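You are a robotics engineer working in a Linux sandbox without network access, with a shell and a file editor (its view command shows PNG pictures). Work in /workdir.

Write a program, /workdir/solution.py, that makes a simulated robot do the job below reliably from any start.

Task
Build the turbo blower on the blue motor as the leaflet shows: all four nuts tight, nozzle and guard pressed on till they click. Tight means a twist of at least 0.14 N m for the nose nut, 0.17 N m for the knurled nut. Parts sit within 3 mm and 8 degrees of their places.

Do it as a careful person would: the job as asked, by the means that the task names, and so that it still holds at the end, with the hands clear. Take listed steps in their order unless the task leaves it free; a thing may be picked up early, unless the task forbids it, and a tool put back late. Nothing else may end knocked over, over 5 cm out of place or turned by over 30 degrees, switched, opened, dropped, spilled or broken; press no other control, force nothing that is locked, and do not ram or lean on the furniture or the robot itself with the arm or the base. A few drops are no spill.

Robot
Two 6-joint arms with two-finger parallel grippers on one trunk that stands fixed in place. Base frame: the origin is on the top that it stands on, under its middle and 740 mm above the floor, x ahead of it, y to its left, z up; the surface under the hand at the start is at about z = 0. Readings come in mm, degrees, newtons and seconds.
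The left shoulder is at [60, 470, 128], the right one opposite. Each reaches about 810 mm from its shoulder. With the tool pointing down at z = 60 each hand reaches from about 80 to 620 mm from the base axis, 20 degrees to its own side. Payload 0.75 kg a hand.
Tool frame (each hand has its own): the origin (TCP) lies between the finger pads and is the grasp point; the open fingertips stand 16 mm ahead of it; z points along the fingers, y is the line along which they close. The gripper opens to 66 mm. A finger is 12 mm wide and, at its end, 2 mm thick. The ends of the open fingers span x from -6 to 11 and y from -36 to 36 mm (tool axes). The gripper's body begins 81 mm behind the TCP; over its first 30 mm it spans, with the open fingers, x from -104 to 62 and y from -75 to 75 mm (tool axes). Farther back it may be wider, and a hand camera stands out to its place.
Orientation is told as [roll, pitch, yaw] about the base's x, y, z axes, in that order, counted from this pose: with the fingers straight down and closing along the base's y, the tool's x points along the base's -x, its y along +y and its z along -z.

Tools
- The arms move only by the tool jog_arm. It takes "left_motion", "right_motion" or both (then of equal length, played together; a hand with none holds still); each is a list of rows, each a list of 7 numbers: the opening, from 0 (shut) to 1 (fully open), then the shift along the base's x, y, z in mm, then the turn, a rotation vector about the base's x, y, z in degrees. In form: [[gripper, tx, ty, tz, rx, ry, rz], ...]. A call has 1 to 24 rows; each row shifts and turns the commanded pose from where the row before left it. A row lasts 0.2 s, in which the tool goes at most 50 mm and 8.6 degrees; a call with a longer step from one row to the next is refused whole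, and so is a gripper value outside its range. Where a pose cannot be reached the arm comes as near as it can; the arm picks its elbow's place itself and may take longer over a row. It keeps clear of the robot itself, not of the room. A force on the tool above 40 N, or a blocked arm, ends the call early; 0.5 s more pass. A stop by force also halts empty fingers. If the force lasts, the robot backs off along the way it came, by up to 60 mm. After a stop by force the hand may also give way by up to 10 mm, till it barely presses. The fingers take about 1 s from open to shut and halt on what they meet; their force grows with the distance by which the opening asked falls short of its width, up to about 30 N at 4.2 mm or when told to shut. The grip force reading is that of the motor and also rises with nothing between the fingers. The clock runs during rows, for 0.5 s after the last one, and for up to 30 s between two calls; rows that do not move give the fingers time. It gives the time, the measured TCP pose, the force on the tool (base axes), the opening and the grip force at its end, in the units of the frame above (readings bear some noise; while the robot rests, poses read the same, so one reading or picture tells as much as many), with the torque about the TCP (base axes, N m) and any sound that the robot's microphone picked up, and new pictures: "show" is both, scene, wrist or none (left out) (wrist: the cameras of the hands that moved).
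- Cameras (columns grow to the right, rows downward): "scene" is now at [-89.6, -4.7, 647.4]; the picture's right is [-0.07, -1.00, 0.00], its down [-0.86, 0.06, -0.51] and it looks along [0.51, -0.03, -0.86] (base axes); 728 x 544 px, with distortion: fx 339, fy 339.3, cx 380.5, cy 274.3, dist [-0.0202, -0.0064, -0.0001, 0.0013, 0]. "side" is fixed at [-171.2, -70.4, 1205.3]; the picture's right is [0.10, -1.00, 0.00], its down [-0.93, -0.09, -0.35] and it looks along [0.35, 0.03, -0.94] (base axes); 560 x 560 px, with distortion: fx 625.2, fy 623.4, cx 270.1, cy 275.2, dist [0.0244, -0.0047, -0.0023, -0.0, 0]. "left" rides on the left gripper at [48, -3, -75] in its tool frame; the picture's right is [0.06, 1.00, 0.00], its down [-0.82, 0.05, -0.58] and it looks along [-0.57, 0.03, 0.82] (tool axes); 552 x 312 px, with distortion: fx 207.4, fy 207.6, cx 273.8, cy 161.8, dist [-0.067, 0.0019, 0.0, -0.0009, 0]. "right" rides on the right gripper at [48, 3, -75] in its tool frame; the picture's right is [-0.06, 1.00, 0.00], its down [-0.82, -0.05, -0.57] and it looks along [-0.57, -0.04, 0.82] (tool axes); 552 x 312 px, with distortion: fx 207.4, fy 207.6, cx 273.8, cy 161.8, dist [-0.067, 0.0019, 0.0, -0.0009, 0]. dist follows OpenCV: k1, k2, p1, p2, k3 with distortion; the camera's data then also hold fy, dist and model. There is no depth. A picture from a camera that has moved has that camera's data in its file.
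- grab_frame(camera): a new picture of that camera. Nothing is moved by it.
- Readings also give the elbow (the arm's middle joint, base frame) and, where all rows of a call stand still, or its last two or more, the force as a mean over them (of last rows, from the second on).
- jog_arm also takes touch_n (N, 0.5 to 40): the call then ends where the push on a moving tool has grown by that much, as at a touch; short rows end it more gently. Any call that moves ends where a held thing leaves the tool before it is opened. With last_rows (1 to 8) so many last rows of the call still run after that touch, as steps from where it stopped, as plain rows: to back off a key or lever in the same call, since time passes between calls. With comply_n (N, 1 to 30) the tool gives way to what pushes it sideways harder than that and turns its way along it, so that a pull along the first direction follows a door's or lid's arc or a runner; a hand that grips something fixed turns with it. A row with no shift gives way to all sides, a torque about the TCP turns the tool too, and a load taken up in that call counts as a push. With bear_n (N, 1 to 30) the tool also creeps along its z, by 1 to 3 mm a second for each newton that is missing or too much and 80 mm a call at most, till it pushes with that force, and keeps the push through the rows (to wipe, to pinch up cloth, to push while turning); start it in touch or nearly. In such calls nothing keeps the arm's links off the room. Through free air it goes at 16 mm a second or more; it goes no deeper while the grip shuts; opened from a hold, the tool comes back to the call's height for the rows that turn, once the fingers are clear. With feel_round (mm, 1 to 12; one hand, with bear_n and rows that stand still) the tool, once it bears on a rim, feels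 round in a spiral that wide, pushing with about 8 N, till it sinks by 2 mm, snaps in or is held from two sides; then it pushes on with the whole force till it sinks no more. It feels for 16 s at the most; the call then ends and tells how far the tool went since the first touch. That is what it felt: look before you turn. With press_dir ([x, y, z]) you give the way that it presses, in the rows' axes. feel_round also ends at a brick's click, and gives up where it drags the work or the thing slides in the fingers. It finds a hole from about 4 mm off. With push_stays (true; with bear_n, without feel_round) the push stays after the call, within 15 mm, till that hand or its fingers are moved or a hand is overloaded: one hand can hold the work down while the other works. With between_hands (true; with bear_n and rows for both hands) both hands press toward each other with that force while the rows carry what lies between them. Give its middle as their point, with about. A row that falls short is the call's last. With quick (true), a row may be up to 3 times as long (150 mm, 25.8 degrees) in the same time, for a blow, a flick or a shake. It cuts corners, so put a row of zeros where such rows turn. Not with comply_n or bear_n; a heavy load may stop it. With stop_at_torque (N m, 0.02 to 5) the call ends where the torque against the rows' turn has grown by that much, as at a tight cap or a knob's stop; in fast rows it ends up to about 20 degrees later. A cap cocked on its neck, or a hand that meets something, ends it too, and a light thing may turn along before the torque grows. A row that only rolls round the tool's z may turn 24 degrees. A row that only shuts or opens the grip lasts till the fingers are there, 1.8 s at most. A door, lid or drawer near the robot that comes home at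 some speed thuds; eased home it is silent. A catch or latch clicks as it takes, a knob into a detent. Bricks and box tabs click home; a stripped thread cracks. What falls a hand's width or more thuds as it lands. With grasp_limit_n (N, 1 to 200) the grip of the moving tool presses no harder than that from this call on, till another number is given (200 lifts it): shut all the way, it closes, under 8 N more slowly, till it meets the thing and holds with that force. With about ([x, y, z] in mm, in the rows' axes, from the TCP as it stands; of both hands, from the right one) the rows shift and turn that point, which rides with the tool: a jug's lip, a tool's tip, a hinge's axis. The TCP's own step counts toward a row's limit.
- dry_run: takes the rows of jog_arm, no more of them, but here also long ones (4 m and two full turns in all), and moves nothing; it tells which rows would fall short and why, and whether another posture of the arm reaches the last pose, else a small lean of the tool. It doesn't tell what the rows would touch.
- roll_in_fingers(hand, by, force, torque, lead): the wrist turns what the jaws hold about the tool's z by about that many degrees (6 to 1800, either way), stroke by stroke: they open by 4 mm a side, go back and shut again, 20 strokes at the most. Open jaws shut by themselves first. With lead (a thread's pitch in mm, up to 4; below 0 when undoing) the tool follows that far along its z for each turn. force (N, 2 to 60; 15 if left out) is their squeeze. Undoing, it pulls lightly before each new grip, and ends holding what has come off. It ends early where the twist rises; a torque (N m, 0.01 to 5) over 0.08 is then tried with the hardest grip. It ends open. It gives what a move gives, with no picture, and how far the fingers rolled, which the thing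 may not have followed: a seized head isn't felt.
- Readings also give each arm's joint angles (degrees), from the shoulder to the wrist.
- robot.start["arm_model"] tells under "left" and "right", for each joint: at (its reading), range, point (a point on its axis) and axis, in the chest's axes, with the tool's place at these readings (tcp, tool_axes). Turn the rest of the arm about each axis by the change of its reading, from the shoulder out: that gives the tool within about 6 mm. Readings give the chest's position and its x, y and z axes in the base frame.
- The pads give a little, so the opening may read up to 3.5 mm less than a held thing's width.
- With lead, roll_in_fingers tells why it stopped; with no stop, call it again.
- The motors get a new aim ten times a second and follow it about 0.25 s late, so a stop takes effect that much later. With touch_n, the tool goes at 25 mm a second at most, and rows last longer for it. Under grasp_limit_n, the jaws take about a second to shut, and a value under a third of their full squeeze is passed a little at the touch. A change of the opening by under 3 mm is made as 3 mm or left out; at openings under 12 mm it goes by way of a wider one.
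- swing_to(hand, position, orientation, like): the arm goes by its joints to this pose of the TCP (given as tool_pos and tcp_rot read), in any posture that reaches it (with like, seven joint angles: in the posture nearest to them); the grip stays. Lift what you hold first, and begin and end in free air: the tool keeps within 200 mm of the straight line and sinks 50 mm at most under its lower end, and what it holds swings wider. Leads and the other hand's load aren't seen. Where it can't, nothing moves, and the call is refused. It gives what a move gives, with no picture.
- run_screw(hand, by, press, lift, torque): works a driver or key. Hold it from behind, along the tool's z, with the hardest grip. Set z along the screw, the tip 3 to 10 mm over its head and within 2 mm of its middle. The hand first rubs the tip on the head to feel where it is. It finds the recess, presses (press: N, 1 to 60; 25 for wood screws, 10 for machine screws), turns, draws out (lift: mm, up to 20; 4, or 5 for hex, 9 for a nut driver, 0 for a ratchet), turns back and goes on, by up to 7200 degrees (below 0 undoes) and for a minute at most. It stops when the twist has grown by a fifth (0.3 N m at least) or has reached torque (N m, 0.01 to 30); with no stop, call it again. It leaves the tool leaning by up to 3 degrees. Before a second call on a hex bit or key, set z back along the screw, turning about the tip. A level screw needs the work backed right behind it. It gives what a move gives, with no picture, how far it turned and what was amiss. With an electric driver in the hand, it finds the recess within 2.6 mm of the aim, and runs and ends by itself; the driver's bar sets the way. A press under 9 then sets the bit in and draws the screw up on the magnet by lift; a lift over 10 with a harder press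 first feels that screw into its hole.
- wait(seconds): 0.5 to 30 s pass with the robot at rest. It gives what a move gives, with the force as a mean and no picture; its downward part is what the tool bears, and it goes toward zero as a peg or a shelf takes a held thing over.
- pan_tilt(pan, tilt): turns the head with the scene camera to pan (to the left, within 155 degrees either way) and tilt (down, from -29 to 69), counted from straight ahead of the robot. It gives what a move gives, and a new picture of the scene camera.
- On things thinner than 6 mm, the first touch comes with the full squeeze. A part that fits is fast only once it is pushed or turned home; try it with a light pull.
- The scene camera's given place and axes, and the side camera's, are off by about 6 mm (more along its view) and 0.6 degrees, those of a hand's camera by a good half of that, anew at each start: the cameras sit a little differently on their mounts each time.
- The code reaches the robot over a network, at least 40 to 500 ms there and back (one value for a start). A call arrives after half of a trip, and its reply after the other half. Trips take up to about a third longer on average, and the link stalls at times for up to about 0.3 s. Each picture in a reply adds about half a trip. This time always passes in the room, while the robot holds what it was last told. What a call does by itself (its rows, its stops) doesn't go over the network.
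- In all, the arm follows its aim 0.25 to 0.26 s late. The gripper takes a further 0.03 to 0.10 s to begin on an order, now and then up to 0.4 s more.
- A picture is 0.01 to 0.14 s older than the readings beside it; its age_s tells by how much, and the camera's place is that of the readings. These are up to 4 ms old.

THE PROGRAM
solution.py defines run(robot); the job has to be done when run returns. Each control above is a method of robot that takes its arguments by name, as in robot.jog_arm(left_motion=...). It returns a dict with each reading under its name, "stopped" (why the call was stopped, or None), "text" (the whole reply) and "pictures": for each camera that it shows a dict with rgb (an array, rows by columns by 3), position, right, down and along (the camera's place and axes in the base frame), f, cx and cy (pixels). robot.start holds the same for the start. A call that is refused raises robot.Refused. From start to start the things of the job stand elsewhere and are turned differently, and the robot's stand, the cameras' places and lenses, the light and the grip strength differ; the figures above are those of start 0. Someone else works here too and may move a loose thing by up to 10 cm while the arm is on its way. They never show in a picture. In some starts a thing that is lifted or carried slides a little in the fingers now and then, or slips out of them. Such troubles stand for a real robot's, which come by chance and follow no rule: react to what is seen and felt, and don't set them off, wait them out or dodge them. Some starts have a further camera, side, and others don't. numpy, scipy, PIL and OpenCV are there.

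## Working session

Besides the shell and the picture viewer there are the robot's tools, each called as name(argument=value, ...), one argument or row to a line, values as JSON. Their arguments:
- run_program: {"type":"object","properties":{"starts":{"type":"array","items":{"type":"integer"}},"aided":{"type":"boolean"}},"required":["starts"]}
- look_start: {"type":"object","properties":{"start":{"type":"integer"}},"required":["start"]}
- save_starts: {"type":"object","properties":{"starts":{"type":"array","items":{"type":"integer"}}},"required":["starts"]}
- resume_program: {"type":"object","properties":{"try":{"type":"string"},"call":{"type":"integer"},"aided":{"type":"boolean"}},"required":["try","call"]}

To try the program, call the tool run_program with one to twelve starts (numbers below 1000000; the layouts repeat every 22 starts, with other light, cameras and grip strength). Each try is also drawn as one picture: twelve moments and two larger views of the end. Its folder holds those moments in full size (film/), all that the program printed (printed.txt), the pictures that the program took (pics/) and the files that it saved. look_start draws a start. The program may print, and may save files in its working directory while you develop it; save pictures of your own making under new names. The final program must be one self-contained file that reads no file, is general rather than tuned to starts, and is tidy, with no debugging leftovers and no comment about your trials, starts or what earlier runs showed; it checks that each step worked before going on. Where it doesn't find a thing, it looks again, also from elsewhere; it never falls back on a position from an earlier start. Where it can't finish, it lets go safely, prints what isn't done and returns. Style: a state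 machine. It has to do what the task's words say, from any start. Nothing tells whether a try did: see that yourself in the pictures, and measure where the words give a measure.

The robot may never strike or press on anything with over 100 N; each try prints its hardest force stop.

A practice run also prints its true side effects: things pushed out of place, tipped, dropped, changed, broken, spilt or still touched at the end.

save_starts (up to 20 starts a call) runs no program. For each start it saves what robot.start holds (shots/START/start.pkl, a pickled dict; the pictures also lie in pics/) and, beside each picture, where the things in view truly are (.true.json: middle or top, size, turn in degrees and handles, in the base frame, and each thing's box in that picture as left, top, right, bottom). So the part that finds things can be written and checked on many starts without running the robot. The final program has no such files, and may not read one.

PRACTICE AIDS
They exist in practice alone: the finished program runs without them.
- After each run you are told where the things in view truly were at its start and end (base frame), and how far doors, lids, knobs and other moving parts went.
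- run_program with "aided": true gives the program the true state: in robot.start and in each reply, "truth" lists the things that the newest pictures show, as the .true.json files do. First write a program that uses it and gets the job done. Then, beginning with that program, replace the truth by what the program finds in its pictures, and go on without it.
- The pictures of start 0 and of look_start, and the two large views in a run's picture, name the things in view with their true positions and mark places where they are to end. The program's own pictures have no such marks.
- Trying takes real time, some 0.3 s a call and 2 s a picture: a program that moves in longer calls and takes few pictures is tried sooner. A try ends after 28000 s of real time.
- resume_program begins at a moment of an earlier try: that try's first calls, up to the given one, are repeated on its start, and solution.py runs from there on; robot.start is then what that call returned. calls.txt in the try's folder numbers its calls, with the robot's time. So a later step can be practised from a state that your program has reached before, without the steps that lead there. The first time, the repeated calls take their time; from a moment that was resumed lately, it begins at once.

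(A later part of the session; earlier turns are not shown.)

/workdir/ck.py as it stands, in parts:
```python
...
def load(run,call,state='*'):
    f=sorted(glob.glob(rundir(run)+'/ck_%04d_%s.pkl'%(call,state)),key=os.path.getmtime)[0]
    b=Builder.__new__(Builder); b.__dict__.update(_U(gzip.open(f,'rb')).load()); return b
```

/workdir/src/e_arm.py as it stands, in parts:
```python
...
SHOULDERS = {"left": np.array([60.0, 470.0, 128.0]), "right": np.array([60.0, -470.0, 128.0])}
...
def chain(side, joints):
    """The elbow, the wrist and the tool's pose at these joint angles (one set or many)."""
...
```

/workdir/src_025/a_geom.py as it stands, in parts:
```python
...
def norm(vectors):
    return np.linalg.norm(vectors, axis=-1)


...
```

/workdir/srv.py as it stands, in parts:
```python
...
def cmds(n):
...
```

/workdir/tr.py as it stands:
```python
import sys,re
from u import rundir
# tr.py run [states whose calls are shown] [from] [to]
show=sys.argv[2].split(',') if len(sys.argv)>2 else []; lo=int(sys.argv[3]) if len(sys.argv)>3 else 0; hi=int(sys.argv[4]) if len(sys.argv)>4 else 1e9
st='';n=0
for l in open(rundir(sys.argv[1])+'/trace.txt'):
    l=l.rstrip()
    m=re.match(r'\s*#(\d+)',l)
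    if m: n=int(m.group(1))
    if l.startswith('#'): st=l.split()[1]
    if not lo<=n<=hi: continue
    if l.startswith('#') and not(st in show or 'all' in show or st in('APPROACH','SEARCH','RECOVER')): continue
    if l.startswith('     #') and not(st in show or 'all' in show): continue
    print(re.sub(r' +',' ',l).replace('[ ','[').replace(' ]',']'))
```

```bash
cd /workdir && python tr.py 28_5 GRASP 148 200 | grep -v -E "stock|APPROACH|RECOVER" | cut -c1-200;  python tr.py 28_9 GRASP,SET_DOWN 155 245 | grep -v -E "stock|APPROACH|RECOVER" | cut -c1-200
```

```text
 examine diffuser vane share 0.76 n 65 seen 1.00 [0.5 -0.6 0.2 -0.2 -1.5 0.] at [390. 428.6 2.5] TRUE c[386. 430. 3.] z[-3. 10.] yaw -124 tilt 90
#151 GRASP diffuser vane left 2 cpu 53
 #152 l rows 6 w 41.4 gf 0 F [2. 2. 7.] rel [-1.8 0.1 -17.2 0.1 -0.5 -0.4]
 sharpen diffuser vane share 0.77 n 48 seen 1.00 [0.1 0.6 0.5 -0.2 -2.6 0.] at [389.8 429.2 3.1] TRUE c[386. 430. 3.] z[-3. 10.] yaw -124 tilt 90
 #153 l rows 4 w 41.4 gf 0 F [-0. 5. 10.] rel [-0.8 1.3 -3.3 -0. -0.2 -0.2]
 #154 l rows 2 w 41.4 gf 0 F [-12. -0. 6.] rel [1.8 -0.6 -2.6 0. -0.2 -0.4]
 #155 l rows 8 w 0.0 gf 18 F [-6. -0. 7.] rel [3. -0.9 -0.6 -0.1 0.1 -0.6] {'bear_n': 2, 'press_dir': [0, 0, -1]}
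!! the fingers have not closed on the diffuser vane
 examine diffuser vane share 0.69 n 43 seen 1.00 [0.5 -0.3 0.4 -0.1 -1.1 0.] at [383.9 427.6 2.8] TRUE c[380. 429. 3.] z[-3. 10.] yaw -109 tilt 90
 examine diffuser vane share 0.78 n 66 seen 1.00 [0. -0.1 -0. -0.1 -0.7 -0.] at [384. 427.7 2.8] TRUE c[380. 429. 3.] z[-3. 10.] yaw -109 tilt 90
#161 GRASP diffuser vane left 2 cpu 58
 #162 l rows 6 w 42.2 gf 0 F [-5. 1. 6.] rel [-2.5 -0. -16.6 -0.2 -0.5 -0.2]
 sharpen diffuser vane share 0.77 n 48 seen 1.00 [0.1 0.7 0.3 -0.3 -2.5 0.] at [383.8 428.3 3.5] TRUE c[380. 429. 3.] z[-3. 10.] yaw -109 tilt 90
 #163 l rows 2 w 42.2 gf 0 F [-10. -3. 2.] rel [-0.2 -1.4 -15.4 -0.1 -0.5 -0.2]
 #164 l rows 4 w 41.8 gf 0 F [-12. 1. 7.] rel [1.5 -0.4 -2.9 -0.2 -0.1 -0.2]
 #165 l rows 8 w 0.0 gf 23 F [-7. 1. 8.] rel [2.9 -1.6 -0.6 0.2 0.2 0.1] {'bear_n': 2, 'press_dir': [0, 0, -1]}
!! the fingers have not closed on the diffuser vane
 examine diffuser vane share 0.73 n 45 seen 1.00 [0.7 -0.6 0.3 0. 0.1 -0.] at [377.8 425.1 2.6] TRUE c[374. 426. 3.] z[-3. 10.] yaw -90 tilt 90
 examine diffuser vane share 0.68 n 54 seen 1.00 [-0.9 -0.4 -0.4 0.1 1. -0.] at [378.2 425.7 2.1] TRUE c[374. 426. 3.] z[-3. 10.] yaw -90 tilt 90
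#172 GRASP diffuser vane left 2 cpu 62
 #173 l rows 6 w 42.2 gf 0 F [14. 0. -2.] rel [-0.3 1.1 -15.4 -0.1 0.4 0.]
 sharpen diffuser vane share 0.69 n 36 seen 1.00 [-0.3 -0.3 0.3 -0.1 0.9 -0.] at [378.5 425.8 2.4] TRUE c[374. 426. 3.] z[-3. 10.] yaw -90 tilt 90
 #174 l rows 4 w 42.2 gf 0 F [17. 1. -4.] rel [1.9 0.1 -1.8 -0.3 0.1 -0.1]
 #175 l rows 8 w 0.0 gf 24 F [8. 4. 2.] rel [1.3 2.7 -2.4 -0.4 -0.4 -0.2] {'bear_n': 2, 'press_dir': [0, 0, -1]}
!! the fingers have not closed on the diffuser vane
 examine diffuser vane share 0.87 n 74 seen 1.00 [0.5 -0.7 0.1 0. 0.4 -0.] at [377.3 424.3 1.4] TRUE c[373. 426. 3.] z[-3. 10.] yaw -90 tilt 90
#181 GRASP diffuser vane left 2 cpu 66
 #182 l rows 6 w 42.2 gf 0 F [-11. 2. 4.] rel [-1.6 -0.7 -16.8 0.1 -0.5 -0.1]
 sharpen diffuser vane share 0.87 n 54 seen 1.00 [-0.1 0.8 0.4 -0.2 -1.7 0.] at [377. 424.8 2.3] TRUE c[373. 426. 3.] z[-3. 10.] yaw -90 tilt 90
 #183 l rows 4 w 41.8 gf 0 F [-12. 3. 6.] rel [0.4 0.5 -3. 0.2 -0.1 -0.2]
 #184 l rows 8 w 0.0 gf 24 F [-6. 2. 6.] rel [3.3 -1.8 -1.5 0.4 0.5 -0.] {'bear_n': 2, 'press_dir': [0, 0, -1]}
!! the fingers have not closed on the diffuser vane
 examine diffuser vane share 0.69 n 55 seen 1.00 [0.3 -0.2 -0.2 -0.1 -1.1 0.] at [377.5 424.9 1.3] TRUE c[373. 426. 3.] z[-3. 10.] yaw -90 tilt 90
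#190 GRASP diffuser vane left 2 cpu 69
 #191 l rows 6 w 42.2 gf 0 F [5. 0. 5.] rel [0.1 0.7 -14. -0.1 0.6 -0.2]
 sharpen diffuser vane share 0.83 n 43 seen 1.00 [-0.1 -0.8 0.1 -0. 0.2 -0.] at [377.6 425.1 2.1] TRUE c[373. 426. 3.] z[-3. 10.] yaw -90 tilt 90
 #192 l rows 2 w 42.2 gf 0 F [-16. -1. 1.] rel [-0.8 -0.1 -17.5 -0. 0.6 -0.1]
 #193 l rows 4 w 42.2 gf 0 F [16. 1. -3.] rel [0.6 -0.1 -2.9 -0.1 0.5 0.1]
 #194 l rows 8 w 0.0 gf 26 F [9. 3. 2.] rel [-0.5 1.7 -3.5 -0.2 -0.1 0.] {'bear_n': 2, 'press_dir': [0, 0, -1]}
!! the fingers have not closed on the diffuser vane
 examine diffuser vane share 0.86 n 73 seen 1.00 [-0. -0.5 0.6 0.1 0.7 -0.] at [377.6 424. 0.8] TRUE c[373. 426. 3.] z[-3. 10.] yaw -90 tilt 90
#200 GRASP diffuser vane left 2 cpu 72
 #155 l rows 4 w 42.3 gf 0 F [0. -2. 5.] rel [-0.8 -1.1 -0.9 -0.1 -0.1 -0.1]
 #156 l rows 3 w 28.8 gf 32 F [0. -2. 8.] rel [-1.3 -1.1 0.6 -0.1 -0.5 -0.]
 #157 l rows 2 w 28.8 gf 32 F [-1. 0. -10.] rel [-3.2 -1.1 -6.6 -0.2 -0.4 0.]
 #158 l rows 8 w 28.8 gf 32 F [-0. 0. -8.] rel [-2.9 -0.3 -58.3 -0. 0.2 -0.2]
 in_hand diffuser vane share 0.82 n 66 seen 1.00 [0.4 -0.2 0.2 -1.5 -0. 0.1] near 0.82 far 0.85 [0.2 0.4 1.2 -3.2 0.5 0.1] at [295.1 229.2 65.6] TRUE c[297. 225. 67.] z[55. 80.] yaw -175 tilt 1
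 in_hand diffuser vane share 0.89 n 71 seen 1.00 [-0.1 0. 0.2 -0.7 -0.2 0.3] near 0.89 far 0.88 [-0.1 0. 0.3 -1. -0.4 0.5] at [101.8 153.8 34.8] TRUE c[104. 151. 36.] z[24. 48.] yaw 45 tilt 2
#160 SET_DOWN diffuser vane left 2 cpu 49
 #161 l rows 4 w 28.8 gf 32 F [-1. -1. 6.] rel [1.1 4.4 2.7 0.1 0. 0.4]
 #162 l rows 2 w 28.8 gf 32 F [-2. 10. 0.] rel [0.3 -0.1 2.9 0.5 -0.3 0.3]
 #163 l rows 2 w 28.8 gf 32 F [-1. -3. -9.] rel [-0.8 -1. 5.4 0.1 -0.1 0.]
 #164 l rows 2 w 28.8 gf 32 F [-1. -13. -3.] rel [0.6 1.1 3.1 0.1 -0. -0.3]
 #165 l rows 5 w 28.8 gf 32 F [-1. -1. 13.] rel [0. -0. -0.9 0. 0.1 0.1]
 #166 l rows 3 w 41.7 gf 0 F [1. -2. 6.] rel [0.6 0.9 -2.5 0.2 0. 0.]
 #167 l rows 8 w 41.7 gf 0 F [-1. -1. -10.] at [92. 162. 81.]
 examine diffuser vane share 0.88 n 59 seen 1.00 [0.4 -0.1 -0.6 -0.1 -0.1 -0.2] at [104.3 150.3 11.2] TRUE c[106. 147. 12.] z[0. 24.] yaw 45 tilt 0
#168 GRASP diffuser vane left 2 cpu 50
 #169 l rows 6 w 20.7 gf 0 F [1. -2. 6.] rel [-1.5 3.3 -16.1 -0.3 -0.3 -0.2]
 sharpen diffuser vane share 0.97 n 65 seen 1.00 [-0. 0.4 -0.4 -0.1 -0.1 -0.1] at [104. 150.5 10.7] TRUE c[106. 147. 12.] z[0. 24.] yaw 45 tilt 0
 #170 l rows 2 w 20.7 gf 0 F [-4. 11. -0.] rel [-0.5 -0.4 -15.3 -0.4 -0.3 -0.2]
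 #171 l rows 4 w 20.7 gf 0 F [0. -1. 6.] rel [0.1 -0.9 1.9 -0.4 -0.4 -0.2]
 #172 l rows 2 w 20.7 gf 0 F [2. -10. -6.] rel [1.4 1.6 -2.2 -0. -0.2 -0.3]
 #173 l rows 2 w 20.7 gf 0 F [-0. -2. 6.] rel [-0.8 0.8 2. -0.1 -0.3 -0.2]
 #174 l rows 2 w 20.7 gf 0 F [-0. 4. -3.] rel [-0.3 -0.2 -1.2 -0.5 -0.5 -0.3]
 #175 l rows 3 w 7.5 gf 32 F [1. -1. -0.] rel [-0.2 -0.6 -1.4 -0.4 -0.5 -0.3]
 #176 l rows 2 w 7.5 gf 32 F [1. -3. -8.] rel [0.4 -1.6 -8.4 0.4 -0.1 -0.2]
 #177 l rows 8 w 7.5 gf 32 F [0. -4. -6.] rel [-0.1 -0.3 -58.6 -0. -0.2 -0.1]
 in_hand diffuser vane share 0.78 n 52 seen 1.00 [0.5 0.2 -0.3 0.4 -0.5 0.9] near 0.78 far 0.78 [0.7 0.3 -0.6 0.6 -0.8 1.] at [104.2 150.7 67.8] TRUE c[106. 148. 69.] z[57. 81.] yaw 46 tilt 0
 in_hand diffuser vane share 0.78 n 52 seen 1.00 [0.1 -0.1 -0.3 0.1 -0.1 -0.5] near 0.78 far 0.82 [0. -0.1 1.4 0.3 -4.8 -0.3] at [257.8 59.6 105.7] TRUE c[260. 57. 108.] z[94. 122.] yaw -132 tilt 7
 on_motor diffuser vane share 0.59 n 37 seen 1.00 [-0.9 -0.3 -0.3 0.2 -0.3 -0.9] near 0.59 far 0.86 [-1.4 0.8 -1.9 3.2 4.4 -1.1] at [267.7 64.9 87.5] TRUE c[269. 61. 88.] z[76. 100.] yaw -133 tilt 0
 examine diffuser vane share 0.55 n 44 seen 1.00 [1.7 -0.5 -0.6 -0. 0.1 0.4] at [417.6 19.3 11.2] TRUE c[418. 18. 12.] z[0. 24.] yaw 122 tilt 0
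#194 GRASP diffuser vane left 1 cpu 54
 #195 r rows 6 w 24.6 gf 0 F [6. 2. 4.] rel [2.4 -0.1 -17.1 0. 0.4 0.3]
 sharpen diffuser vane share 0.70 n 56 seen 1.00 [1.4 0.5 -1. 0.2 0.2 3.3] at [416.4 20.3 10.2] TRUE c[418. 18. 12.] z[0. 24.] yaw 122 tilt 0
 #196 r rows 2 w 24.6 gf 0 F [-26. -20. 3.] rel [2.8 -2. -15.5 0.1 0.4 0.5]
 #197 r rows 5 w 24.9 gf 2 F [9. 1. 6.] rel [4.3 -1.3 1.1 0.1 0.1 0.5]
 #198 r rows 2 w 24.6 gf 0 F [-0. -1. -8.] rel [-0.3 1.3 4.2 -0.3 0.3 0.7]
 #199 r rows 2 w 24.6 gf 0 F [-27. -20. 3.] rel [-4.8 -0.2 -1.7 -0.1 0.2 0.3]
 #200 r rows 2 w 24.6 gf 0 F [30. 23. -6.] rel [3.2 -0.6 1.7 0. 0.4 0.5]
 #201 r rows 3 w 6.6 gf 32 F [2. 2. 1.] rel [2.8 -0.7 0.7 0.1 0.4 0.3]
!! the fingers have not closed on the diffuser vane
 examine diffuser vane share 0.88 n 70 seen 1.00 [3.5 -1.3 0.2 -0.5 -5. 0.] at [424.8 18.1 2.2] TRUE c[426. 16. 3.] z[-3. 10.] yaw 97 tilt 90
 examine diffuser vane share 0.66 n 41 seen 1.00 [1.4 -1.9 1. -0.2 -2.4 -0.1] at [424.2 20.1 0.4] TRUE c[426. 16. 3.] z[-3. 10.] yaw 97 tilt 90
#207 GRASP diffuser vane left 1 cpu 58
 #208 r rows 6 w 41.7 gf 0 F [6. 4. 5.] rel [-1.1 -2.3 -16.1 0.5 0.1 -0.]
 sharpen diffuser vane share 0.69 n 43 seen 1.00 [-0.1 -1.2 -0.2 0.1 0.3 -0.] at [424. 20.1 -0.8] TRUE c[426. 16. 3.] z[-3. 10.] yaw 97 tilt 90
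 #209 r rows 4 w 41.7 gf 0 F [-19. -19. 1.] rel [-0. -0.3 -2.4 0.4 0.1 0.2]
 #210 r rows 2 w 41.7 gf 0 F [-4. -5. 2.] rel [0.5 1. -1.8 0.3 0.1 0.2]
 #211 r rows 8 w 0.0 gf 24 F [9. 7. 9.] rel [-2.3 -0.7 4.9 -0.2 -0.4 -0.1] {'bear_n': 2, 'press_dir': [0, 0, -1]}
!! the fingers have not closed on the diffuser vane
 examine diffuser vane share 0.92 n 57 seen 1.00 [0.4 -1.4 0. 0.7 6.2 -0.1] at [422.1 32.2 -1.] TRUE c[424. 27. 3.] z[-3. 10.] yaw 103 tilt 90
 examine diffuser vane share 0.63 n 39 seen 1.00 [1.3 -1.5 1. -0.2 -1.6 -0.1] at [422.7 30.6 1.8] TRUE c[424. 27. 3.] z[-3. 10.] yaw 103 tilt 90
#217 GRASP diffuser vane left 1 cpu 61
 #218 r rows 6 w 42.0 gf 0 F [8. 6. 4.] rel [-0.9 -5.3 -12.7 0.7 0.2 0.3]
 sharpen diffuser vane share 0.68 n 42 seen 1.00 [0.4 -1.7 -0.5 0.2 0.9 -0.] at [422.1 31.2 0.1] TRUE c[424. 27. 3.] z[-3. 10.] yaw 103 tilt 90
 #219 r rows 2 w 42.0 gf 0 F [-24. -22. -2.] rel [1.1 3.3 -21.6 0.4 0.2 0.2]
 #220 r rows 2 w 42.0 gf 0 F [1. 2. 5.] rel [0.1 1.1 -17.4 0.4 0.1 -0.1]
 #221 r rows 4 w 42.0 gf 0 F [-20. -19. 1.] rel [1.2 2.2 -2.2 0.5 0.3 0.]
 #222 r rows 8 w 0.0 gf 17 F [12. 10. 7.] rel [-2. 0.1 6.4 -0.6 -0.1 0.3] {'bear_n': 2, 'press_dir': [0, 0, -1]}
!! the fingers have not closed on the diffuser vane
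 examine diffuser vane share 0.66 n 56 seen 1.00 [-1.2 -1.5 -1.1 0. 1.9 0.] at [417.5 45.9 1.6] TRUE c[420. 43. 3.] z[-3. 10.] yaw 105 tilt 90
!! the diffuser vane cannot be gripped where it lies
 examine diffuser vane share 0.67 n 57 seen 1.00 [0.7 -0.7 -0.2 -0.1 -0.4 0.1] at [418. 47.4 1.] TRUE c[420. 43. 3.] z[-3. 10.] yaw 105 tilt 90
 examine diffuser vane share 0.75 n 64 seen 1.00 [1. 0.8 1.3 -0.1 -1.1 -0.1] at [417.2 46.3 1.9] TRUE c[420. 43. 3.] z[-3. 10.] yaw 105 tilt 90
#238 GRASP diffuser vane left 1 cpu 66
 #239 l rows 6 w 42.0 gf 0 F [3. -1. 5.] rel [3.7 -1. -14.9 0.3 0. -0.2]
 sharpen diffuser vane share 0.82 n 70 seen 1.00 [-0.7 -0.5 -0.6 -0. 0.2 -0.1] at [416.8 45.6 1.3] TRUE c[420. 43. 3.] z[-3. 10.] yaw 105 tilt 90
 #240 l rows 2 w 42.0 gf 0 F [7. -5. -6.] rel [-0.6 -1.6 -15.3 0.6 -0.1 -0.7]
 #241 l rows 2 w 42.0 gf 0 F [-21. 13. 1.] rel [0.3 1.9 -18. 0.4 -0. -0.2]
 #242 l rows 4 w 42.0 gf 0 F [7. -3. 4.] rel [-0.6 2. -3. 0.3 0.2 -0.2]
 #243 l rows 2 w 42.0 gf 0 F [23. -15. -5.] rel [-1.7 0.1 -1.6 0.3 0. -0.3]
 #244 l rows 8 w 0.0 gf 26 F [11. -6. 3.] rel [-3.5 1.7 -2. -0.5 0.2 0.4] {'bear_n': 2, 'press_dir': [0, 0, -1]}
!! the fingers have not closed on the diffuser vane
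```

```bash
cd /workdir && cat dv.py; cat srv.py | head -60; cat src/a_geom.py
```

```text
import glob as _g
from ef import *
import ef as _ef
for _f in sorted(_g.glob('/workdir/src/[a-y]_*.py')): exec(compile(open(_f).read(),_f,'exec'))
def mkview(p): rgb(p); return View(p)
def overlay(v,items,k=4,pad=12,box=None,covered=None):
    im=up((np.clip(v.colour,0,1)*255).astype(np.uint8),k); A=[]
    for shape,T in items:
        tc=inv(v.pose)@T; e=shape.edges(inv(tc)[:3,3]); at,n=e.in_picture(v,tc); ok=v.shows(at,covered); A.append(at)
        if ok.sum():
            o,f=find_steps(v,at,n,e.cue,1.5); good=f&(abs(o)<.8)
            draw(im,at[ok&good],k,(0,255,255),1); draw(im,at[ok&~good],k,(255,0,255),1)
    if box is None:
        A=np.vstack(A); box=[*(A.min(0)-pad),*(A.max(0)+pad)]
    b=np.clip(np.array(box),0,[v.colour.shape[1]-1,v.colour.shape[0]-1]*2).astype(int)*k
    return im[b[1]:max(b[3],b[1]+4),b[0]:max(b[2],b[0]+4)]
def fitsize(im,w,h):
    s=min(w/im.shape[1],h/im.shape[0]); return cv2.resize(im,(max(1,int(im.shape[1]*s)),max(1,int(im.shape[0]*s))),interpolation=cv2.INTER_AREA if s<1 else cv2.INTER_CUBIC)
def search_xy(v,shape,T,half,step,covered=None,yaws=(0,)):
    a=np.arange(-half,half+.01,step); best=(-9,None)
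    for y in yaws:
        U=T.copy(); U[:3,:3]=rz(y)@T[:3,:3]; e=shape.edges(carry(inv(U),v.pose[:3,3])); e=e[::max(1,len(e.points)//70)]
        F=np.array([shift(x,y)@U for x in a for y in a]); s=edge_scores(v,e,F,covered)
        if s.max()>best[0]: best=(s.max(),F[s.argmax()])
    return best
from dv import *
def cmds(n):
    L=getlog(n); cmd={}; out=[]
    for e in L:
        if 'r' not in e: continue
        r=e['r']; kw=e['kw']
        for h in SG:
            if e['name']=='swing_to' and kw['hand']==h: cmd[h]=pose(rpy(kw['orientation']),kw['position']); path=[cmd[h]]
            elif e['name']=='jog_arm' and h+'_motion' in kw and h in cmd:
                path=[]
                for row in kw[h+'_motion']: cmd[h]=pose(turn(row[4:])@cmd[h][:3,:3],cmd[h][:3,3]+row[1:4]); path.append(cmd[h])
                if r['stopped'] or 'bear_n' in kw: del cmd[h]; continue
            else:
                if e['name']=='roll_in_fingers': cmd.pop(kw['hand'],None)
                continue
            q=inverse(h,pose(rpy(r[h+'_tcp_rot']),r[h+'_tool_pos'])); out.append(dict(n=e['n'],h=h,c=inverse(h,cmd[h]),q=q,qr=np.delete(r[h+'_joint angles'],2),path=inverse(h,np.array(path)),t=r['time_s']))
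    return out
if __name__=='__main__':
    p={}
    for o in cmds(11):
        if o['n']>=30 and o['h'] in p:
            a=p[o['h']]; print(o['n'],len(o['path']),'dc',np.clip(o['c']-a['c'],-9.99,9.99),'dq',np.clip(o['qr']-a['qr'],-9.99,9.99),'err',o['qr']-o['c'],'q3 %.0f'%o['q'][2])
        p[o['h']]=o
import collections
import contextlib
import copy
import enum
import itertools

import cv2
import numpy as np
from scipy.spatial.transform import Rotation


# ---------------------------------------------------------------- geometry (mm and degrees)

UP = np.array([0.0, 0.0, 1.0])
DOWN = np.diag([-1.0, 1.0, -1.0])  # the tool's axes with the fingers straight down


def turn(vector):
    return cv2.Rodrigues(np.radians(np.asarray(vector, float)))[0]


def turn_vector(rotation):
    return np.degrees(Rotation.from_matrix(rotation[:3, :3]).as_rotvec())


def rx(angle):
    return turn([angle, 0, 0])


def ry(angle):
    return turn([0, angle, 0])


def rz(angle):
    return turn([0, 0, angle])


def pose(rotation=None, position=(0, 0, 0)):
    frame = np.eye(4)
    frame[:3, 3] = position
    if rotation is not None:
        frame[:3, :3] = rotation
    return frame


def shift(x=0.0, y=0.0, z=0.0):
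    return pose(None, (x, y, z))


def twist(six):
    return pose(turn(six[3:]), six[:3])


def untwist(frame):
    return np.r_[frame[:3, 3], turn_vector(frame)]


def inv(frame):
    return pose(frame[:3, :3].T, -frame[:3, 3] @ frame[:3, :3])


def carry(frame, points):
    return np.asarray(points, float) @ frame[:3, :3].T + frame[:3, 3]


def norm(vectors):
    return np.linalg.norm(vectors, axis=-1)


def unit(vectors):
    return vectors / np.maximum(norm(vectors), 1e-9)[..., None]


def wrap(angle):
    return (angle + 180) % 360 - 180


def bearing_of(vector):
    return np.degrees(np.arctan2(vector[1], vector[0]))


def angle_between(a, b):
    return np.degrees(np.arccos(np.clip(unit(a) @ unit(b), -1, 1)))


def spokes(angles):
    angles = np.radians(angles)
    return np.stack([np.cos(angles), np.sin(angles), np.zeros_like(angles)], -1)


def least_squares(residuals, start, rounds=4, step=1e-3):
    """Gauss-Newton on residuals that are already scaled by their deviations."""
    x = np.array(start, float)
    for _ in range(rounds):
        r = residuals(x)
        slope = np.array([residuals(x + step * e) - r for e in np.eye(len(x))]).T / step
        x -= np.linalg.lstsq(slope, r, rcond=None)[0]
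    return x
```

```bash
cd /workdir && cat > srv2.py <<'E'
from srv import *
import pickle
D=[]
for s in (0,1,2,4,5,6,7,8,9,10,11,17):
    p={}
    for o in cmds('28_%d'%s):
        h=o['h']; o['s']=s
        if h in p and o['n']-p[h]['n']<60:
            o['prev']=p[h]['c']; o['q0']=p[h]['q']; o['e0']=p[h]['q']-p[h]['c']; D.append(o)
        p[h]=o
pickle.dump(D,open('srv2.pkl','wb'))
import matplotlib
E
python srv2.py 2>&1 | tail -1; cat > srv3.py <<'E'
from dv import *
import pickle
np.set_printoptions(precision=2,suppress=True,linewidth=200)
D=pickle.load(open('srv2.pkl','rb'))
def levers(h,q):
    elbow,_,tool=chain(h,q); reach=[norm((p-SHOULDERS[h])[:2]) for p in(tool[:3,3],elbow)]
    return np.array([0,reach[0],reach[0]-np.sign(q[1]+11.3)*reach[1],0,0,0])/1000
for o in D:
    P=np.vstack([o['prev'],o['path']]); d=np.zeros(6); mv=np.zeros(6)
    # play model: direction of last motion & whether the joint moved
    for j in range(6):
        x=P[:,j]; st=np.diff(x); k=np.flatnonzero(abs(st)>0.02)
        if len(k): d[j]=np.sign(st[k[-1]])
    o['d']=d; o['mv']=o['q']-o['q0']; o['L']=levers(o['h'],o['q']); o['e']=o['q']-o['c']
for j in range(6):
  print('joint',j)
  for h in('left','right'):
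    row=[]
    for s in sorted({o['s'] for o in D}):
        S=[o for o in D if o['s']==s and o['h']==h and o['mv'][j]*o['d'][j]>0.25]
        if len(S)<12: continue
        A=np.array([[-o['d'][j],o['L'][j] if j in(1,2) else 1] for o in S]); y=np.array([o['e'][j] for o in S])
        c=np.linalg.lstsq(A,y,rcond=None)[0]; row.append('%.2f/%.2f(%.2f)'%(c[0],c[1],np.std(y-A@c)))
    print(' ',h[0],*row)
pickle.dump(D,open('srv3.pkl','wb'))
E
python srv3.py
```

```text
ModuleNotFoundError: No module named 'matplotlib'
joint 0
  l 0.19/-0.01(0.15) 0.12/-0.03(0.13) 0.15/0.09(0.12) 0.11/0.07(0.16) 0.15/0.01(0.12) 0.15/0.03(0.16) 0.15/-0.04(0.16) 0.13/0.04(0.15) 0.14/0.02(0.18) 0.19/0.04(0.13) 0.15/-0.08(0.14) 0.15/0.01(0.16)
  r 0.15/0.09(0.19) 0.18/0.05(0.12) 0.07/0.07(0.08) 0.16/-0.09(0.22) 0.19/0.06(0.13) 0.12/-0.00(0.21) 0.13/0.05(0.12) 0.11/0.04(0.10) 0.16/-0.02(0.13) 0.15/0.05(0.18) 0.17/0.07(0.10) 0.19/0.01(0.25)
joint 1
  l 1.12/2.96(0.26) 1.12/2.33(0.35) 1.09/2.70(0.28) 1.03/2.45(0.31) 0.98/2.63(0.27) 1.13/2.74(0.25) 0.97/2.74(0.29) 0.92/2.11(0.30) 0.97/1.91(0.36) 1.08/2.65(0.26) 1.04/3.07(0.25) 1.03/2.44(0.30)
  r 1.08/2.31(0.33) 1.09/2.83(0.31) 0.92/2.24(0.31) 1.23/3.43(0.34) 1.08/2.48(0.28) 0.90/1.99(0.47) 0.96/2.76(0.24) 1.06/2.56(0.31) 1.00/2.74(0.33) 1.01/2.80(0.27) 1.01/2.46(0.21) 1.06/3.05(0.28)
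joint 2
  l 0.32/-0.53(0.50) 0.51/1.81(0.43) 0.44/0.79(0.25) 0.43/1.37(0.36) 0.42/0.72(0.25) 0.36/-0.10(0.37) 0.46/2.03(0.24) 0.39/1.65(0.32) 0.42/2.97(0.47) 0.36/0.90(0.34) 0.47/-0.02(0.30) 0.43/1.87(0.40)
  r 0.42/1.76(0.22) 0.28/1.05(0.41) 0.47/1.76(0.33) 0.30/-0.79(0.41) 0.37/1.31(0.22) 0.41/1.87(0.41) 0.36/0.86(0.16) 0.46/1.46(0.26) 0.35/0.98(0.43) 0.49/0.91(0.29) 0.28/-0.09(0.40)
joint 3
  l 0.07/0.04(0.20) 0.16/-0.05(0.22) 0.09/-0.08(0.23) 0.13/-0.09(0.20) 0.14/-0.03(0.27) 0.15/-0.08(0.26) 0.08/0.01(0.19) 0.09/-0.00(0.19) 0.13/-0.03(0.22) 0.06/-0.01(0.24) 0.18/-0.06(0.18) 0.18/-0.02(0.28)
  r 0.21/-0.01(0.22) 0.10/-0.09(0.20) 0.11/-0.10(0.26) 0.15/-0.06(0.21) 0.14/-0.15(0.27) 0.12/-0.06(0.24) 0.09/-0.01(0.43) 0.08/0.04(0.30) 0.13/-0.11(0.22) 0.13/-0.05(0.21) 0.17/0.06(0.32)
joint 4
  l 0.13/0.41(0.37) 0.24/-0.02(0.29) 0.19/0.16(0.26) 0.20/0.12(0.29) 0.22/0.02(0.23) 0.19/0.38(0.31) 0.24/-0.15(0.25) 0.24/0.06(0.27) 0.17/-0.13(0.28) 0.13/0.08(0.26) 0.24/0.19(0.26) 0.15/-0.11(0.30)
  r 0.12/-0.08(0.27) 0.19/0.00(0.30) 0.26/0.01(0.22) 0.17/0.25(0.25) 0.21/-0.06(0.24) 0.23/-0.03(0.32) 0.10/0.00(0.17) 0.19/-0.17(0.26) 0.22/0.06(0.25) 0.23/-0.02(0.28) 0.15/0.19(0.31)
joint 5
  l 0.19/0.02(0.20) 0.14/-0.07(0.25) 0.15/0.09(0.23) 0.25/0.13(0.22) 0.14/-0.00(0.32) 0.23/0.10(0.30) 0.12/0.01(0.30) 0.23/-0.05(0.20) 0.20/0.02(0.32) 0.09/0.09(0.26) 0.20/-0.12(0.26) 0.21/-0.02(0.24)
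  r 0.13/0.13(0.32) 0.13/0.05(0.23) 0.12/-0.02(0.28) 0.27/0.08(0.29) 0.07/0.04(0.25) 0.22/-0.06(0.38) 0.13/0.14(0.20) 0.10/-0.00(0.24) 0.19/0.05(0.28) 0.18/-0.08(0.33)
```

```bash
cd /workdir && python tr.py 28_6 SLOT,CARRY 247 292 | grep -v -E "stock" | cut -c1-210 | sed 's/ w 7.[0-9] gf 3[0-9]//; s/diffuser vane//'
```

```text
 in_hand  share 0.74 n 53 seen 1.00 [-0.5 -0.5 -0.1 -0.5 1. -2.7] near 0.74 far 0.78 [-1.6 -0.3 -4.5 -1. 0.9 -2.9] at [128.4 38.5 65.4] TRUE c[125. 36. 66.] z[54. 78.] yaw 41 tilt 1
#248 CARRY  left 1 cpu 62
 #249 r rows 20 F [1. 2. 6.] rel [10.9 -2.4 17. -0.2 -7.8 -0.1]
 in_hand  share 0.76 n 55 seen 1.00 [-0.1 0.1 0.1 0.4 0.3 0.1] near 0.76 far 0.72 [-1. 0.3 -4.2 0.7 -0.3 0.4] at [277.7 -157.4 104.7] TRUE c[278. -157. 103.] z[88. 117.] yaw -31 tilt 9
#249 SLOT  left 1 cpu 62
 #250 r rows 3 F [-2. -4. 3.] rel [9.7 -2.4 9.8 0.1 -7.9 0.2]
 #251 r rows 2 F [-6. -12. -3.] rel [11.7 -0.8 13.5 -0.4 -7.8 0.3]
 #252 r rows 2 F [-5. -12. -4.] rel [10.1 0.2 14.1 -0.5 -7.8 0.4]
 #253 r rows 5 F [-0. 0. 10.] rel [11.6 2.1 8.6 0.3 -8.1 0.1]
 #254 r rows 5 F [-7. -14. 4.] rel [11.1 1.6 8.6 0.6 -7.9 0.]
 #255 r rows 7 F [-0. -11. 5.] rel [2.2 3.3 8.2 0.6 -8.5 -0.2]
 #256 r rows 5 F [6. 13. 5.] rel [0.6 3.3 8.5 1. -7.2 -0.2]
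 #257 r rows 4 F [1. 4. 5.] rel [0.5 2.7 9.9 1.5 -0.1 0.6]
 #258 r rows 5 F [3. 9. 11.] rel [0.6 3.2 9.9 1.5 -0. 0.1]
 #259 r rows 16 F [1. -0. -9.] rel [2.7 7.2 15.8 0.2 0.4 -0.]
 in_hand  share 0.57 n 41 seen 1.00 [0.9 0.1 0.4 0.2 0.5 -0.5] near 0.57 far 0.63 [-3.4 -0.5 -2.9 -1.3 7.8 -1.5] at [278.1 -146.9 104.] TRUE c[276. -146. 104.] z[90. 118.] yaw -29 tilt 9
 #260 r rows 3 F [7. 13. -3.] rel [10. 0.9 16.1 0.2 -7.8 0.2]
 #261 r rows 2 F [5. 15. 1.] rel [11.1 -0.3 13.1 0.4 -7.8 -0.1]
 #262 r rows 5 F [-1. 4. 18.] rel [13.2 1.9 9. 0.8 -8.1 -0.2]
 #263 r rows 5 F [-5. -12. 8.] rel [13.2 2.3 9. 1. -8.1 -0.]
 #264 r rows 7 F [-0. -12. 8.] rel [5.7 2.8 8.7 1.1 -8.7 -0.2]
 #265 r rows 5 F [8. 12. 7.] rel [3. 3. 8.9 1.6 -7.3 0.1]
 #266 r rows 4 F [2. 4. 10.] rel [2.8 2.2 10.1 1.8 -0.3 0.4]
 #267 r rows 5 F [6. 12. 12.] rel [2.9 2.7 10.1 2.1 -0. -0.]
 #268 r rows 16 F [0. -1. -9.] rel [4.1 6.8 13.3 0.2 0.3 0.1]
 in_hand  share 0.57 n 41 seen 1.00 [0. 0.1 0.4 -0. 0.4 -0.3] near 0.57 far 0.57 [-0.9 -0.2 0.1 -0.6 2.5 -0.2] at [278.3 -147.2 101.6] TRUE c[276. -146. 101.] z[87. 115.] yaw -29 tilt 9
!! the vane does not go into its slot
#268 RECOVER  left 1 cpu 62
#271 CARRY  left 1 cpu 62
 #272 r rows 6 F [2. 2. 5.] rel [10.4 0.6 18.1 -0.1 -8. -0.1]
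 in_hand  share 0.47 n 34 seen 1.00 [-0.1 -0.1 0.6 -0. 0.5 0.4] near 0.47 far 0.54 [-3.2 -0.3 -1.6 -0.9 6.3 0.3] at [278.7 -154.9 106.4] TRUE c[277. -154. 105.] z[93. 117.] yaw -29 tilt 1
#272 SLOT  left 1 cpu 62
 #273 r rows 3 F [1. 2. 6.] rel [10.3 -0.4 10.9 -0.5 -7.9 -0.]
 #274 r rows 2 F [-2. 0. -7.] rel [10.9 -1.1 12.4 -0.8 -8.1 -0.]
 #275 r rows 2 F [-5. -7. -1.] rel [11.5 -0.3 12.9 -0.7 -8. 0.]
 #276 r rows 5 F [0. 5. 16.] rel [12.5 2.1 9.6 0.1 -8.5 -0.1]
 #277 r rows 5 F [-5. -12. 5.] rel [12.6 2.1 9.7 0.4 -8.3 -0.]
 #278 r rows 7 F [-0. -11. 6.] rel [3.3 3.3 9.3 0.4 -8.8 -0.3]
 #279 r rows 5 F [7. 12. 4.] rel [0.9 3.4 9.6 0.4 -7.4 -0.2]
 #280 r rows 4 F [3. 10. 10.] rel [1. 3.3 10.8 1.4 -0.2 0.1]
 #281 r rows 5 F [5. 13. 11.] rel [1.1 3.8 10.8 1.5 -0.3 0.1]
 #282 r rows 16 F [1. -0. -9.] rel [3.5 7.4 15.8 -0.3 0. -0.1]
 in_hand  share 0.56 n 40 seen 1.00 [0.2 0. 0.2 0.1 0.2 -0.2] near 0.56 far 0.56 [-0.2 0.2 0.1 0.5 1. -0.1] at [278.1 -146.5 103.7] TRUE c[276. -146. 103.] z[89. 117.] yaw -29 tilt 9
 #283 r rows 3 F [6. 13. -2.] rel [10.2 1.9 16.8 0.1 -7.9 -0.1]
 #284 r rows 2 F [5. 15. 1.] rel [10.9 -0.7 13.6 0. -8. -0.]
 #285 r rows 5 F [-1. 2. 17.] rel [12.5 1. 9.7 0.5 -8.3 -0.1]
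 #286 r rows 5 F [-7. -14. 10.] rel [12.8 1.5 9.6 0.8 -8.4 0.1]
 #287 r rows 7 F [2. -10. 10.] rel [5.5 2.5 9.5 1.1 -9. -0.1]
 #288 r rows 5 F [8. 12. 8.] rel [3.1 2.5 9.5 1.2 -7.8 -0.2]
 #289 r rows 4 F [4. 7. 12.] rel [3. 2.2 10.5 1.8 -0.6 0.2]
 #290 r rows 5 F [5. 11. 13.] rel [3.1 2.8 10.5 1.8 -0.4 -0.1]
 #291 r rows 16 F [-0. -1. -9.] rel [3.6 5.8 12. -0.1 0.1 -0.1]
 in_hand  share 0.50 n 36 seen 1.00 [-0. -0.2 0.3 -0.1 0.3 0.6] near 0.50 far 0.54 [-1.2 -0.2 -0.5 -0.3 2.5 0.6] at [277.1 -148. 100.] TRUE c[275. -147. 99.] z[85. 113.] yaw -29 tilt 9
!! the vane does not go into its slot
#291 RECOVER  left 1 cpu 62
```

```bash
cd /workdir && for a in "28_17 120 147" "28_4 115 138"; do set -- $a; python tr.py $1 SLOT,CARRY $2 $3 | grep -v -E "stock" | cut -c1-210 | sed 's/ w [67].[0-9] gf [23][0-9]//; s/diffuser vane//'; done; python tr.py 28_8 SLOT,CHECK 86 110 | grep -v -E "stock" | cut -c1-210 | sed 's/ w [67].[0-9] gf [23][0-9]//; s/diffuser vane//'
```

```text
 in_hand  share 0.81 n 54 seen 1.00 [1.6 0.4 -0.2 -0.3 0.2 -0.3] near 0.81 far 0.79 [1.6 0.3 -0.5 -0.5 0.4 -0.3] at [249.9 148.2 65.3] TRUE c[255. 150. 67.] z[55. 80.] yaw 163 tilt 1
#121 CARRY  left 4 cpu 43
 #122 l rows 19 F [8. -24. 4.] rel [10. -0.1 19. -0.2 -7.8 0.1]
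 in_hand  share 0.73 n 49 seen 1.00 [-0. -0.2 -0.4 -0.7 0.3 -2.1] near 0.73 far 0.76 [0.1 -0.4 -0.9 -1.3 0.5 -2.4] at [207.6 -46. 105.9] TRUE c[214. -44. 109.] z[95. 123.] yaw -132 tilt 7
#122 SLOT  left 4 cpu 43
 #123 l rows 3 F [9. -25. 2.] rel [11.3 -1.3 9.7 -0.2 -8.1 0.1]
 #124 l rows 2 F [-7. 20. -7.] rel [9.7 0.5 16.9 -0.1 -8.1 0.2]
 #125 l rows 2 F [2. -4. 5.] rel [11.3 1.2 11.9 -0.1 -8.1 0.2]
 #126 l rows 2 F [9. -25. 2.] rel [10.7 -1.6 9. -0.2 -7.8 0.2]
 #127 l rows 2 F [-8. 24. -5.] rel [11. -1. 15.4 -0.3 -7.9 0.]
 #128 l rows 2 F [-0. -4. 5.] rel [10.4 3. 13.7 0.1 -8. 0.2]
 #129 l rows 2 F [9. -26. 4.] rel [9.6 -1.8 12.6 -0.3 -7.9 0.1]
 #130 l rows 5 F [-4. 13. -1.] rel [11.8 -2.9 4.9 -0.1 -8.1 -0.1]
 #131 l rows 5 F [-8. 21. -4.] rel [11. -1.8 4.9 -0.2 -8.1 -0.]
 #132 l rows 7 F [8. -25. 2.] rel [-1.5 -1.4 4.5 0. -8. -0.1]
 #133 l rows 5 F [7. -20. 7.] rel [-2.4 -1.2 4.1 0.1 -7.3 0.]
 #134 l rows 4 F [-6. 23. 2.] rel [-2.5 -1.5 5.1 0.4 -0.2 0.2]
 #135 l rows 5 F [-6. 23. 1.] rel [-1.7 -0.1 4.5 0.4 -0.1 0.]
 #136 l rows 16 F [-7. 25. -6.] rel [1.3 5.2 15.2 -0.3 0.3 0.1]
 in_hand  share 0.69 n 46 seen 1.00 [-0.7 -0.3 0.9 0.1 0.6 1.9] near 0.69 far 0.88 [-1.5 -0. 4.1 0.6 -3.1 2.2] at [216.5 -43.8 103.9] TRUE c[223. -42. 107.] z[94. 121.] yaw -130 tilt 8
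 #137 l rows 3 F [7. -26. 4.] rel [11.3 -2.5 13.9 -0.3 -7.6 0.]
 #138 l rows 2 F [-7. 21. -4.] rel [10.9 -1. 14.3 -0.4 -7.8 0.1]
 #139 l rows 2 F [-8. 23. -5.] rel [10.5 0.3 14.6 -0.4 -7.8 0.1]
 #140 l rows 5 F [-2. 2. 5.] rel [10.2 1.4 5.5 -0.2 -7.9 0.]
 #141 l rows 5 F [-6. 13. -1.] rel [10.4 -0.7 5.6 -0.3 -8.1 0.]
 #142 l rows 7 F [9. -24. 4.] rel [-1.2 2.1 5.8 -0.1 -8. -0.]
 #143 l rows 5 F [6. -17. 3.] rel [-3.1 2.9 5.4 -0. -7. -0.1]
 #144 l rows 4 F [-6. 24. 2.] rel [-3.1 2.3 6. 0.5 -0.4 0.3]
 #145 l rows 5 F [-3. 16. 4.] rel [-2.5 2.6 6.3 0.8 -0.3 0.1]
 #146 l rows 16 F [-6. 18. -7.] rel [0.5 8. 9.9 -0.6 0.4 0.]
 in_hand  share 0.79 n 53 seen 1.00 [0.1 0.3 0.7 0.2 0.3 -0.7] near 0.79 far 0.79 [-0.2 0.3 0. 0.5 5.2 -0.6] at [219.2 -46. 98.3] TRUE c[225. -44. 101.] z[87. 115.] yaw -133 tilt 7
!! the vane does not go into its slot
#146 RECOVER  left 4 cpu 43
 in_hand  share 0.78 n 60 seen 1.00 [-0.6 0.1 0. 0.6 1.3 -0.1] near 0.78 far 0.86 [-1.8 -0.2 -4.1 -0.1 -2.2 1.1] at [489.6 323.9 65.1] TRUE c[490. 322. 66.] z[53. 78.] yaw 114 tilt 1
#116 CARRY  left 4 cpu 46
 #117 l rows 16 F [3. -2. 5.] rel [13.4 0.8 18.9 -0.2 -8.2 0.2]
 in_hand  share 0.87 n 67 seen 1.00 [-0. 0. 0.1 0.1 0.5 -0.1] near 0.87 far 0.82 [0.1 -0.2 -3.9 0.2 -12.2 0.5] at [336.8 57.3 106.9] TRUE c[336. 56. 106.] z[91. 120.] yaw 125 tilt 10
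#117 SLOT  left 4 cpu 46
 #118 l rows 3 F [2. -3. 5.] rel [13.2 1.1 12.5 -0.2 -8.1 0.]
 #119 l rows 2 F [-12. 19. -6.] rel [11.5 -0.7 11.6 -0.1 -8.6 0.1]
 #120 l rows 2 F [-13. 19. -5.] rel [11.1 -0.7 13.3 -0.1 -8.6 0.1]
 #121 l rows 5 F [2. -3. 10.] rel [8.8 -0.2 8. -0.2 -8. -0.1]
 #122 l rows 5 F [6. -8. 14.] rel [8.8 -0.1 7.9 -0.1 -8. -0.1]
 #123 l rows 7 F [-16. 23. -3.] rel [0.1 0.6 4.6 -0.2 -8.8 -0.1]
 #124 l rows 5 F [12. -16. 8.] rel [-0.9 0.7 4.5 -0.1 -7.7 -0.2]
 #125 l rows 4 F [10. -17. 5.] rel [-1.5 0.7 2.7 -0. -0.4 -0.2]
 #126 l rows 5 F [10. -15. 3.] rel [-1.7 0.6 2.6 0.1 -0.1 0.1]
 #127 l rows 16 F [1. -1. -8.] rel [1.7 7. 12. -0.2 -0.9 0.1]
 in_hand  share 0.79 n 57 seen 1.00 [0.7 -0.1 0. -0.3 1.2 0.1] near 0.79 far 0.75 [-0.3 -0.3 -3.7 0.1 -2.5 0.5] at [337. 46.2 99.7] TRUE c[336. 44. 99.] z[87. 112.] yaw 125 tilt 1
 #128 l rows 3 F [-14. 20. -6.] rel [10.1 -1.9 12.4 -0.1 -8.4 0.2]
 #129 l rows 2 F [-2. 2. -6.] rel [11.1 1.3 14.3 -0. -8.7 0.1]
 #130 l rows 2 F [-2. 1. -1.] rel [10.5 -0.1 14.7 0.1 -8.5 0.2]
 #131 l rows 5 F [6. -9. 13.] rel [9.2 0. 7.6 0.1 -8.4 0.2]
 #132 l rows 5 F [12. -16. 17.] rel [8.9 0.1 7.6 -0. -8.2 0.2]
 #133 l rows 7 F [-14. 25. -1.] rel [-0.3 0.8 4.5 0. -8.9 0.2]
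 #134 l rows 5 F [12. -19. 7.] rel [-1.4 0.6 4.3 -0.2 -7.6 -0.2]
 #135 l rows 4 F [12. -18. 4.] rel [-1.8 0.8 2.3 0. -0.3 0.1]
 #136 l rows 5 F [8. -11. -1.] rel [-1.7 0.8 2.4 0. -0.2 -0.2]
 #137 l rows 16 F [-1. 2. -7.] rel [1.3 8.5 13. -0.1 -0.8 0.2]
 in_hand  share 0.78 n 56 seen 1.00 [0.6 0. 0.1 0.2 -0.8 -0.1] near 0.78 far 0.73 [-0.1 -0.5 -3.5 -0.6 -2.2 2.] at [336. 44.9 101.] TRUE c[334. 44. 101.] z[89. 113.] yaw 125 tilt 1
!! the vane does not go into its slot
#137 RECOVER  left 4 cpu 46
 in_hand  share 0.79 n 53 seen 1.00 [0.5 0.3 -0.2 0.1 0.3 -0.7] near 0.79 far 0.78 [-0.2 0.2 -3.1 -0.6 -2.7 0.1] at [184.7 -100.3 66.2] TRUE c[186. -95. 67.] z[55. 79.] yaw -3 tilt 1
 in_hand  share 0.68 n 49 seen 1.00 [1.1 0.5 -0.1 -0.1 -0.1 0.2] near 0.68 far 0.82 [0.6 0.6 -2.7 -0. -0.5 0.2] at [369. -87.4 106.6] TRUE c[371. -81. 108.] z[95. 122.] yaw 22 tilt 6
#88 SLOT  left 5 cpu 34
 #89 r rows 3 F [4. 3. 8.] rel [11. -1. 10.7 -0.4 -7.7 -0.2]
 #90 r rows 2 F [-4. -7. -5.] rel [9.2 1.2 10.7 -0.2 -7.7 -0.2]
 #91 r rows 2 F [-8. -8. -7.] rel [11.1 0. 15.1 -0.3 -7.7 -0.3]
 #92 r rows 5 F [1. 2. 6.] rel [12. 0.1 8.4 0. -7.7 -0.3]
 #93 r rows 5 F [-5. -8. 0.] rel [11.7 0.8 7.8 0. -7.8 -0.3]
 #94 r rows 7 F [11. 16. 1.] rel [-0.6 0.9 7.9 0.1 -7.8 -0.2]
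 #95 r rows 5 F [11. 14. 1.] rel [-0.4 -0.6 7.1 0. -6.8 -0.1]
 #96 r rows 4 F [-12. -14. -2.] rel [-0.1 0.9 2.9 0.3 -0. 0.]
 #97 r rows 5 F [-13. -14. -3.] rel [0.6 0.6 2.1 0.2 0.2 -0.]
 #98 r rows 16 F [-0. 0. -8.] rel [1. 7.4 17.1 0.1 0. 0.]
 in_hand  share 0.64 n 43 seen 1.00 [2. -0.4 3.7 0.7 2.9 0.] near 0.40 far 0.64 [2. -0.4 3.7 0.7 2.9 0.] at [359.8 -82.4 108.5] TRUE c[359. -76. 108.] z[94. 123.] yaw 22 tilt 10
 #99 r rows 4 F [9. 10. 0.] rel [12.3 0.2 18.3 0. -8. -0.2]
 #100 r rows 2 F [11. 16. 2.] rel [10.2 -0.1 13.4 -0. -7.8 -0.]
 #101 r rows 5 F [2. 2. 14.] rel [11.3 0.7 8.7 0.2 -8.6 0.1]
 #102 r rows 5 F [-8. -13. 2.] rel [11.5 0.7 8.7 0.3 -8.8 -0.3]
 #103 r rows 7 F [15. 19. 2.] rel [3.4 0.2 7.5 0.3 -9.2 -0.2]
 #104 r rows 5 F [13. 19. 2.] rel [1.8 0.2 5. 0.5 -8. -0.3]
 #105 r rows 4 F [-9. -11. 1.] rel [0.9 0.4 1.4 0.5 -0.9 -0.2]
 #106 r rows 5 F [-6. -7. 7.] rel [1.2 0.7 1.3 0.3 -0.6 -0.5]
#108 CHECK  left 5 cpu 34
 #109 r rows 1 w 16.5 gf 0 F [-1. -1. -9.] at [356. -92. 126.]
 on_motor  share 0.63 n 40 seen 1.00 [0.8 0.6 -0.4 -0.3 0.1 -0.] near 0.63 far 0.83 [1.1 0.2 2.8 -0.5 4.9 -2.3] at [359.9 -88.5 87.4] TRUE c[361. -82. 88.] z[76. 100.] yaw 22 tilt 0
#110 APPROACH  left 4 cpu 35
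```

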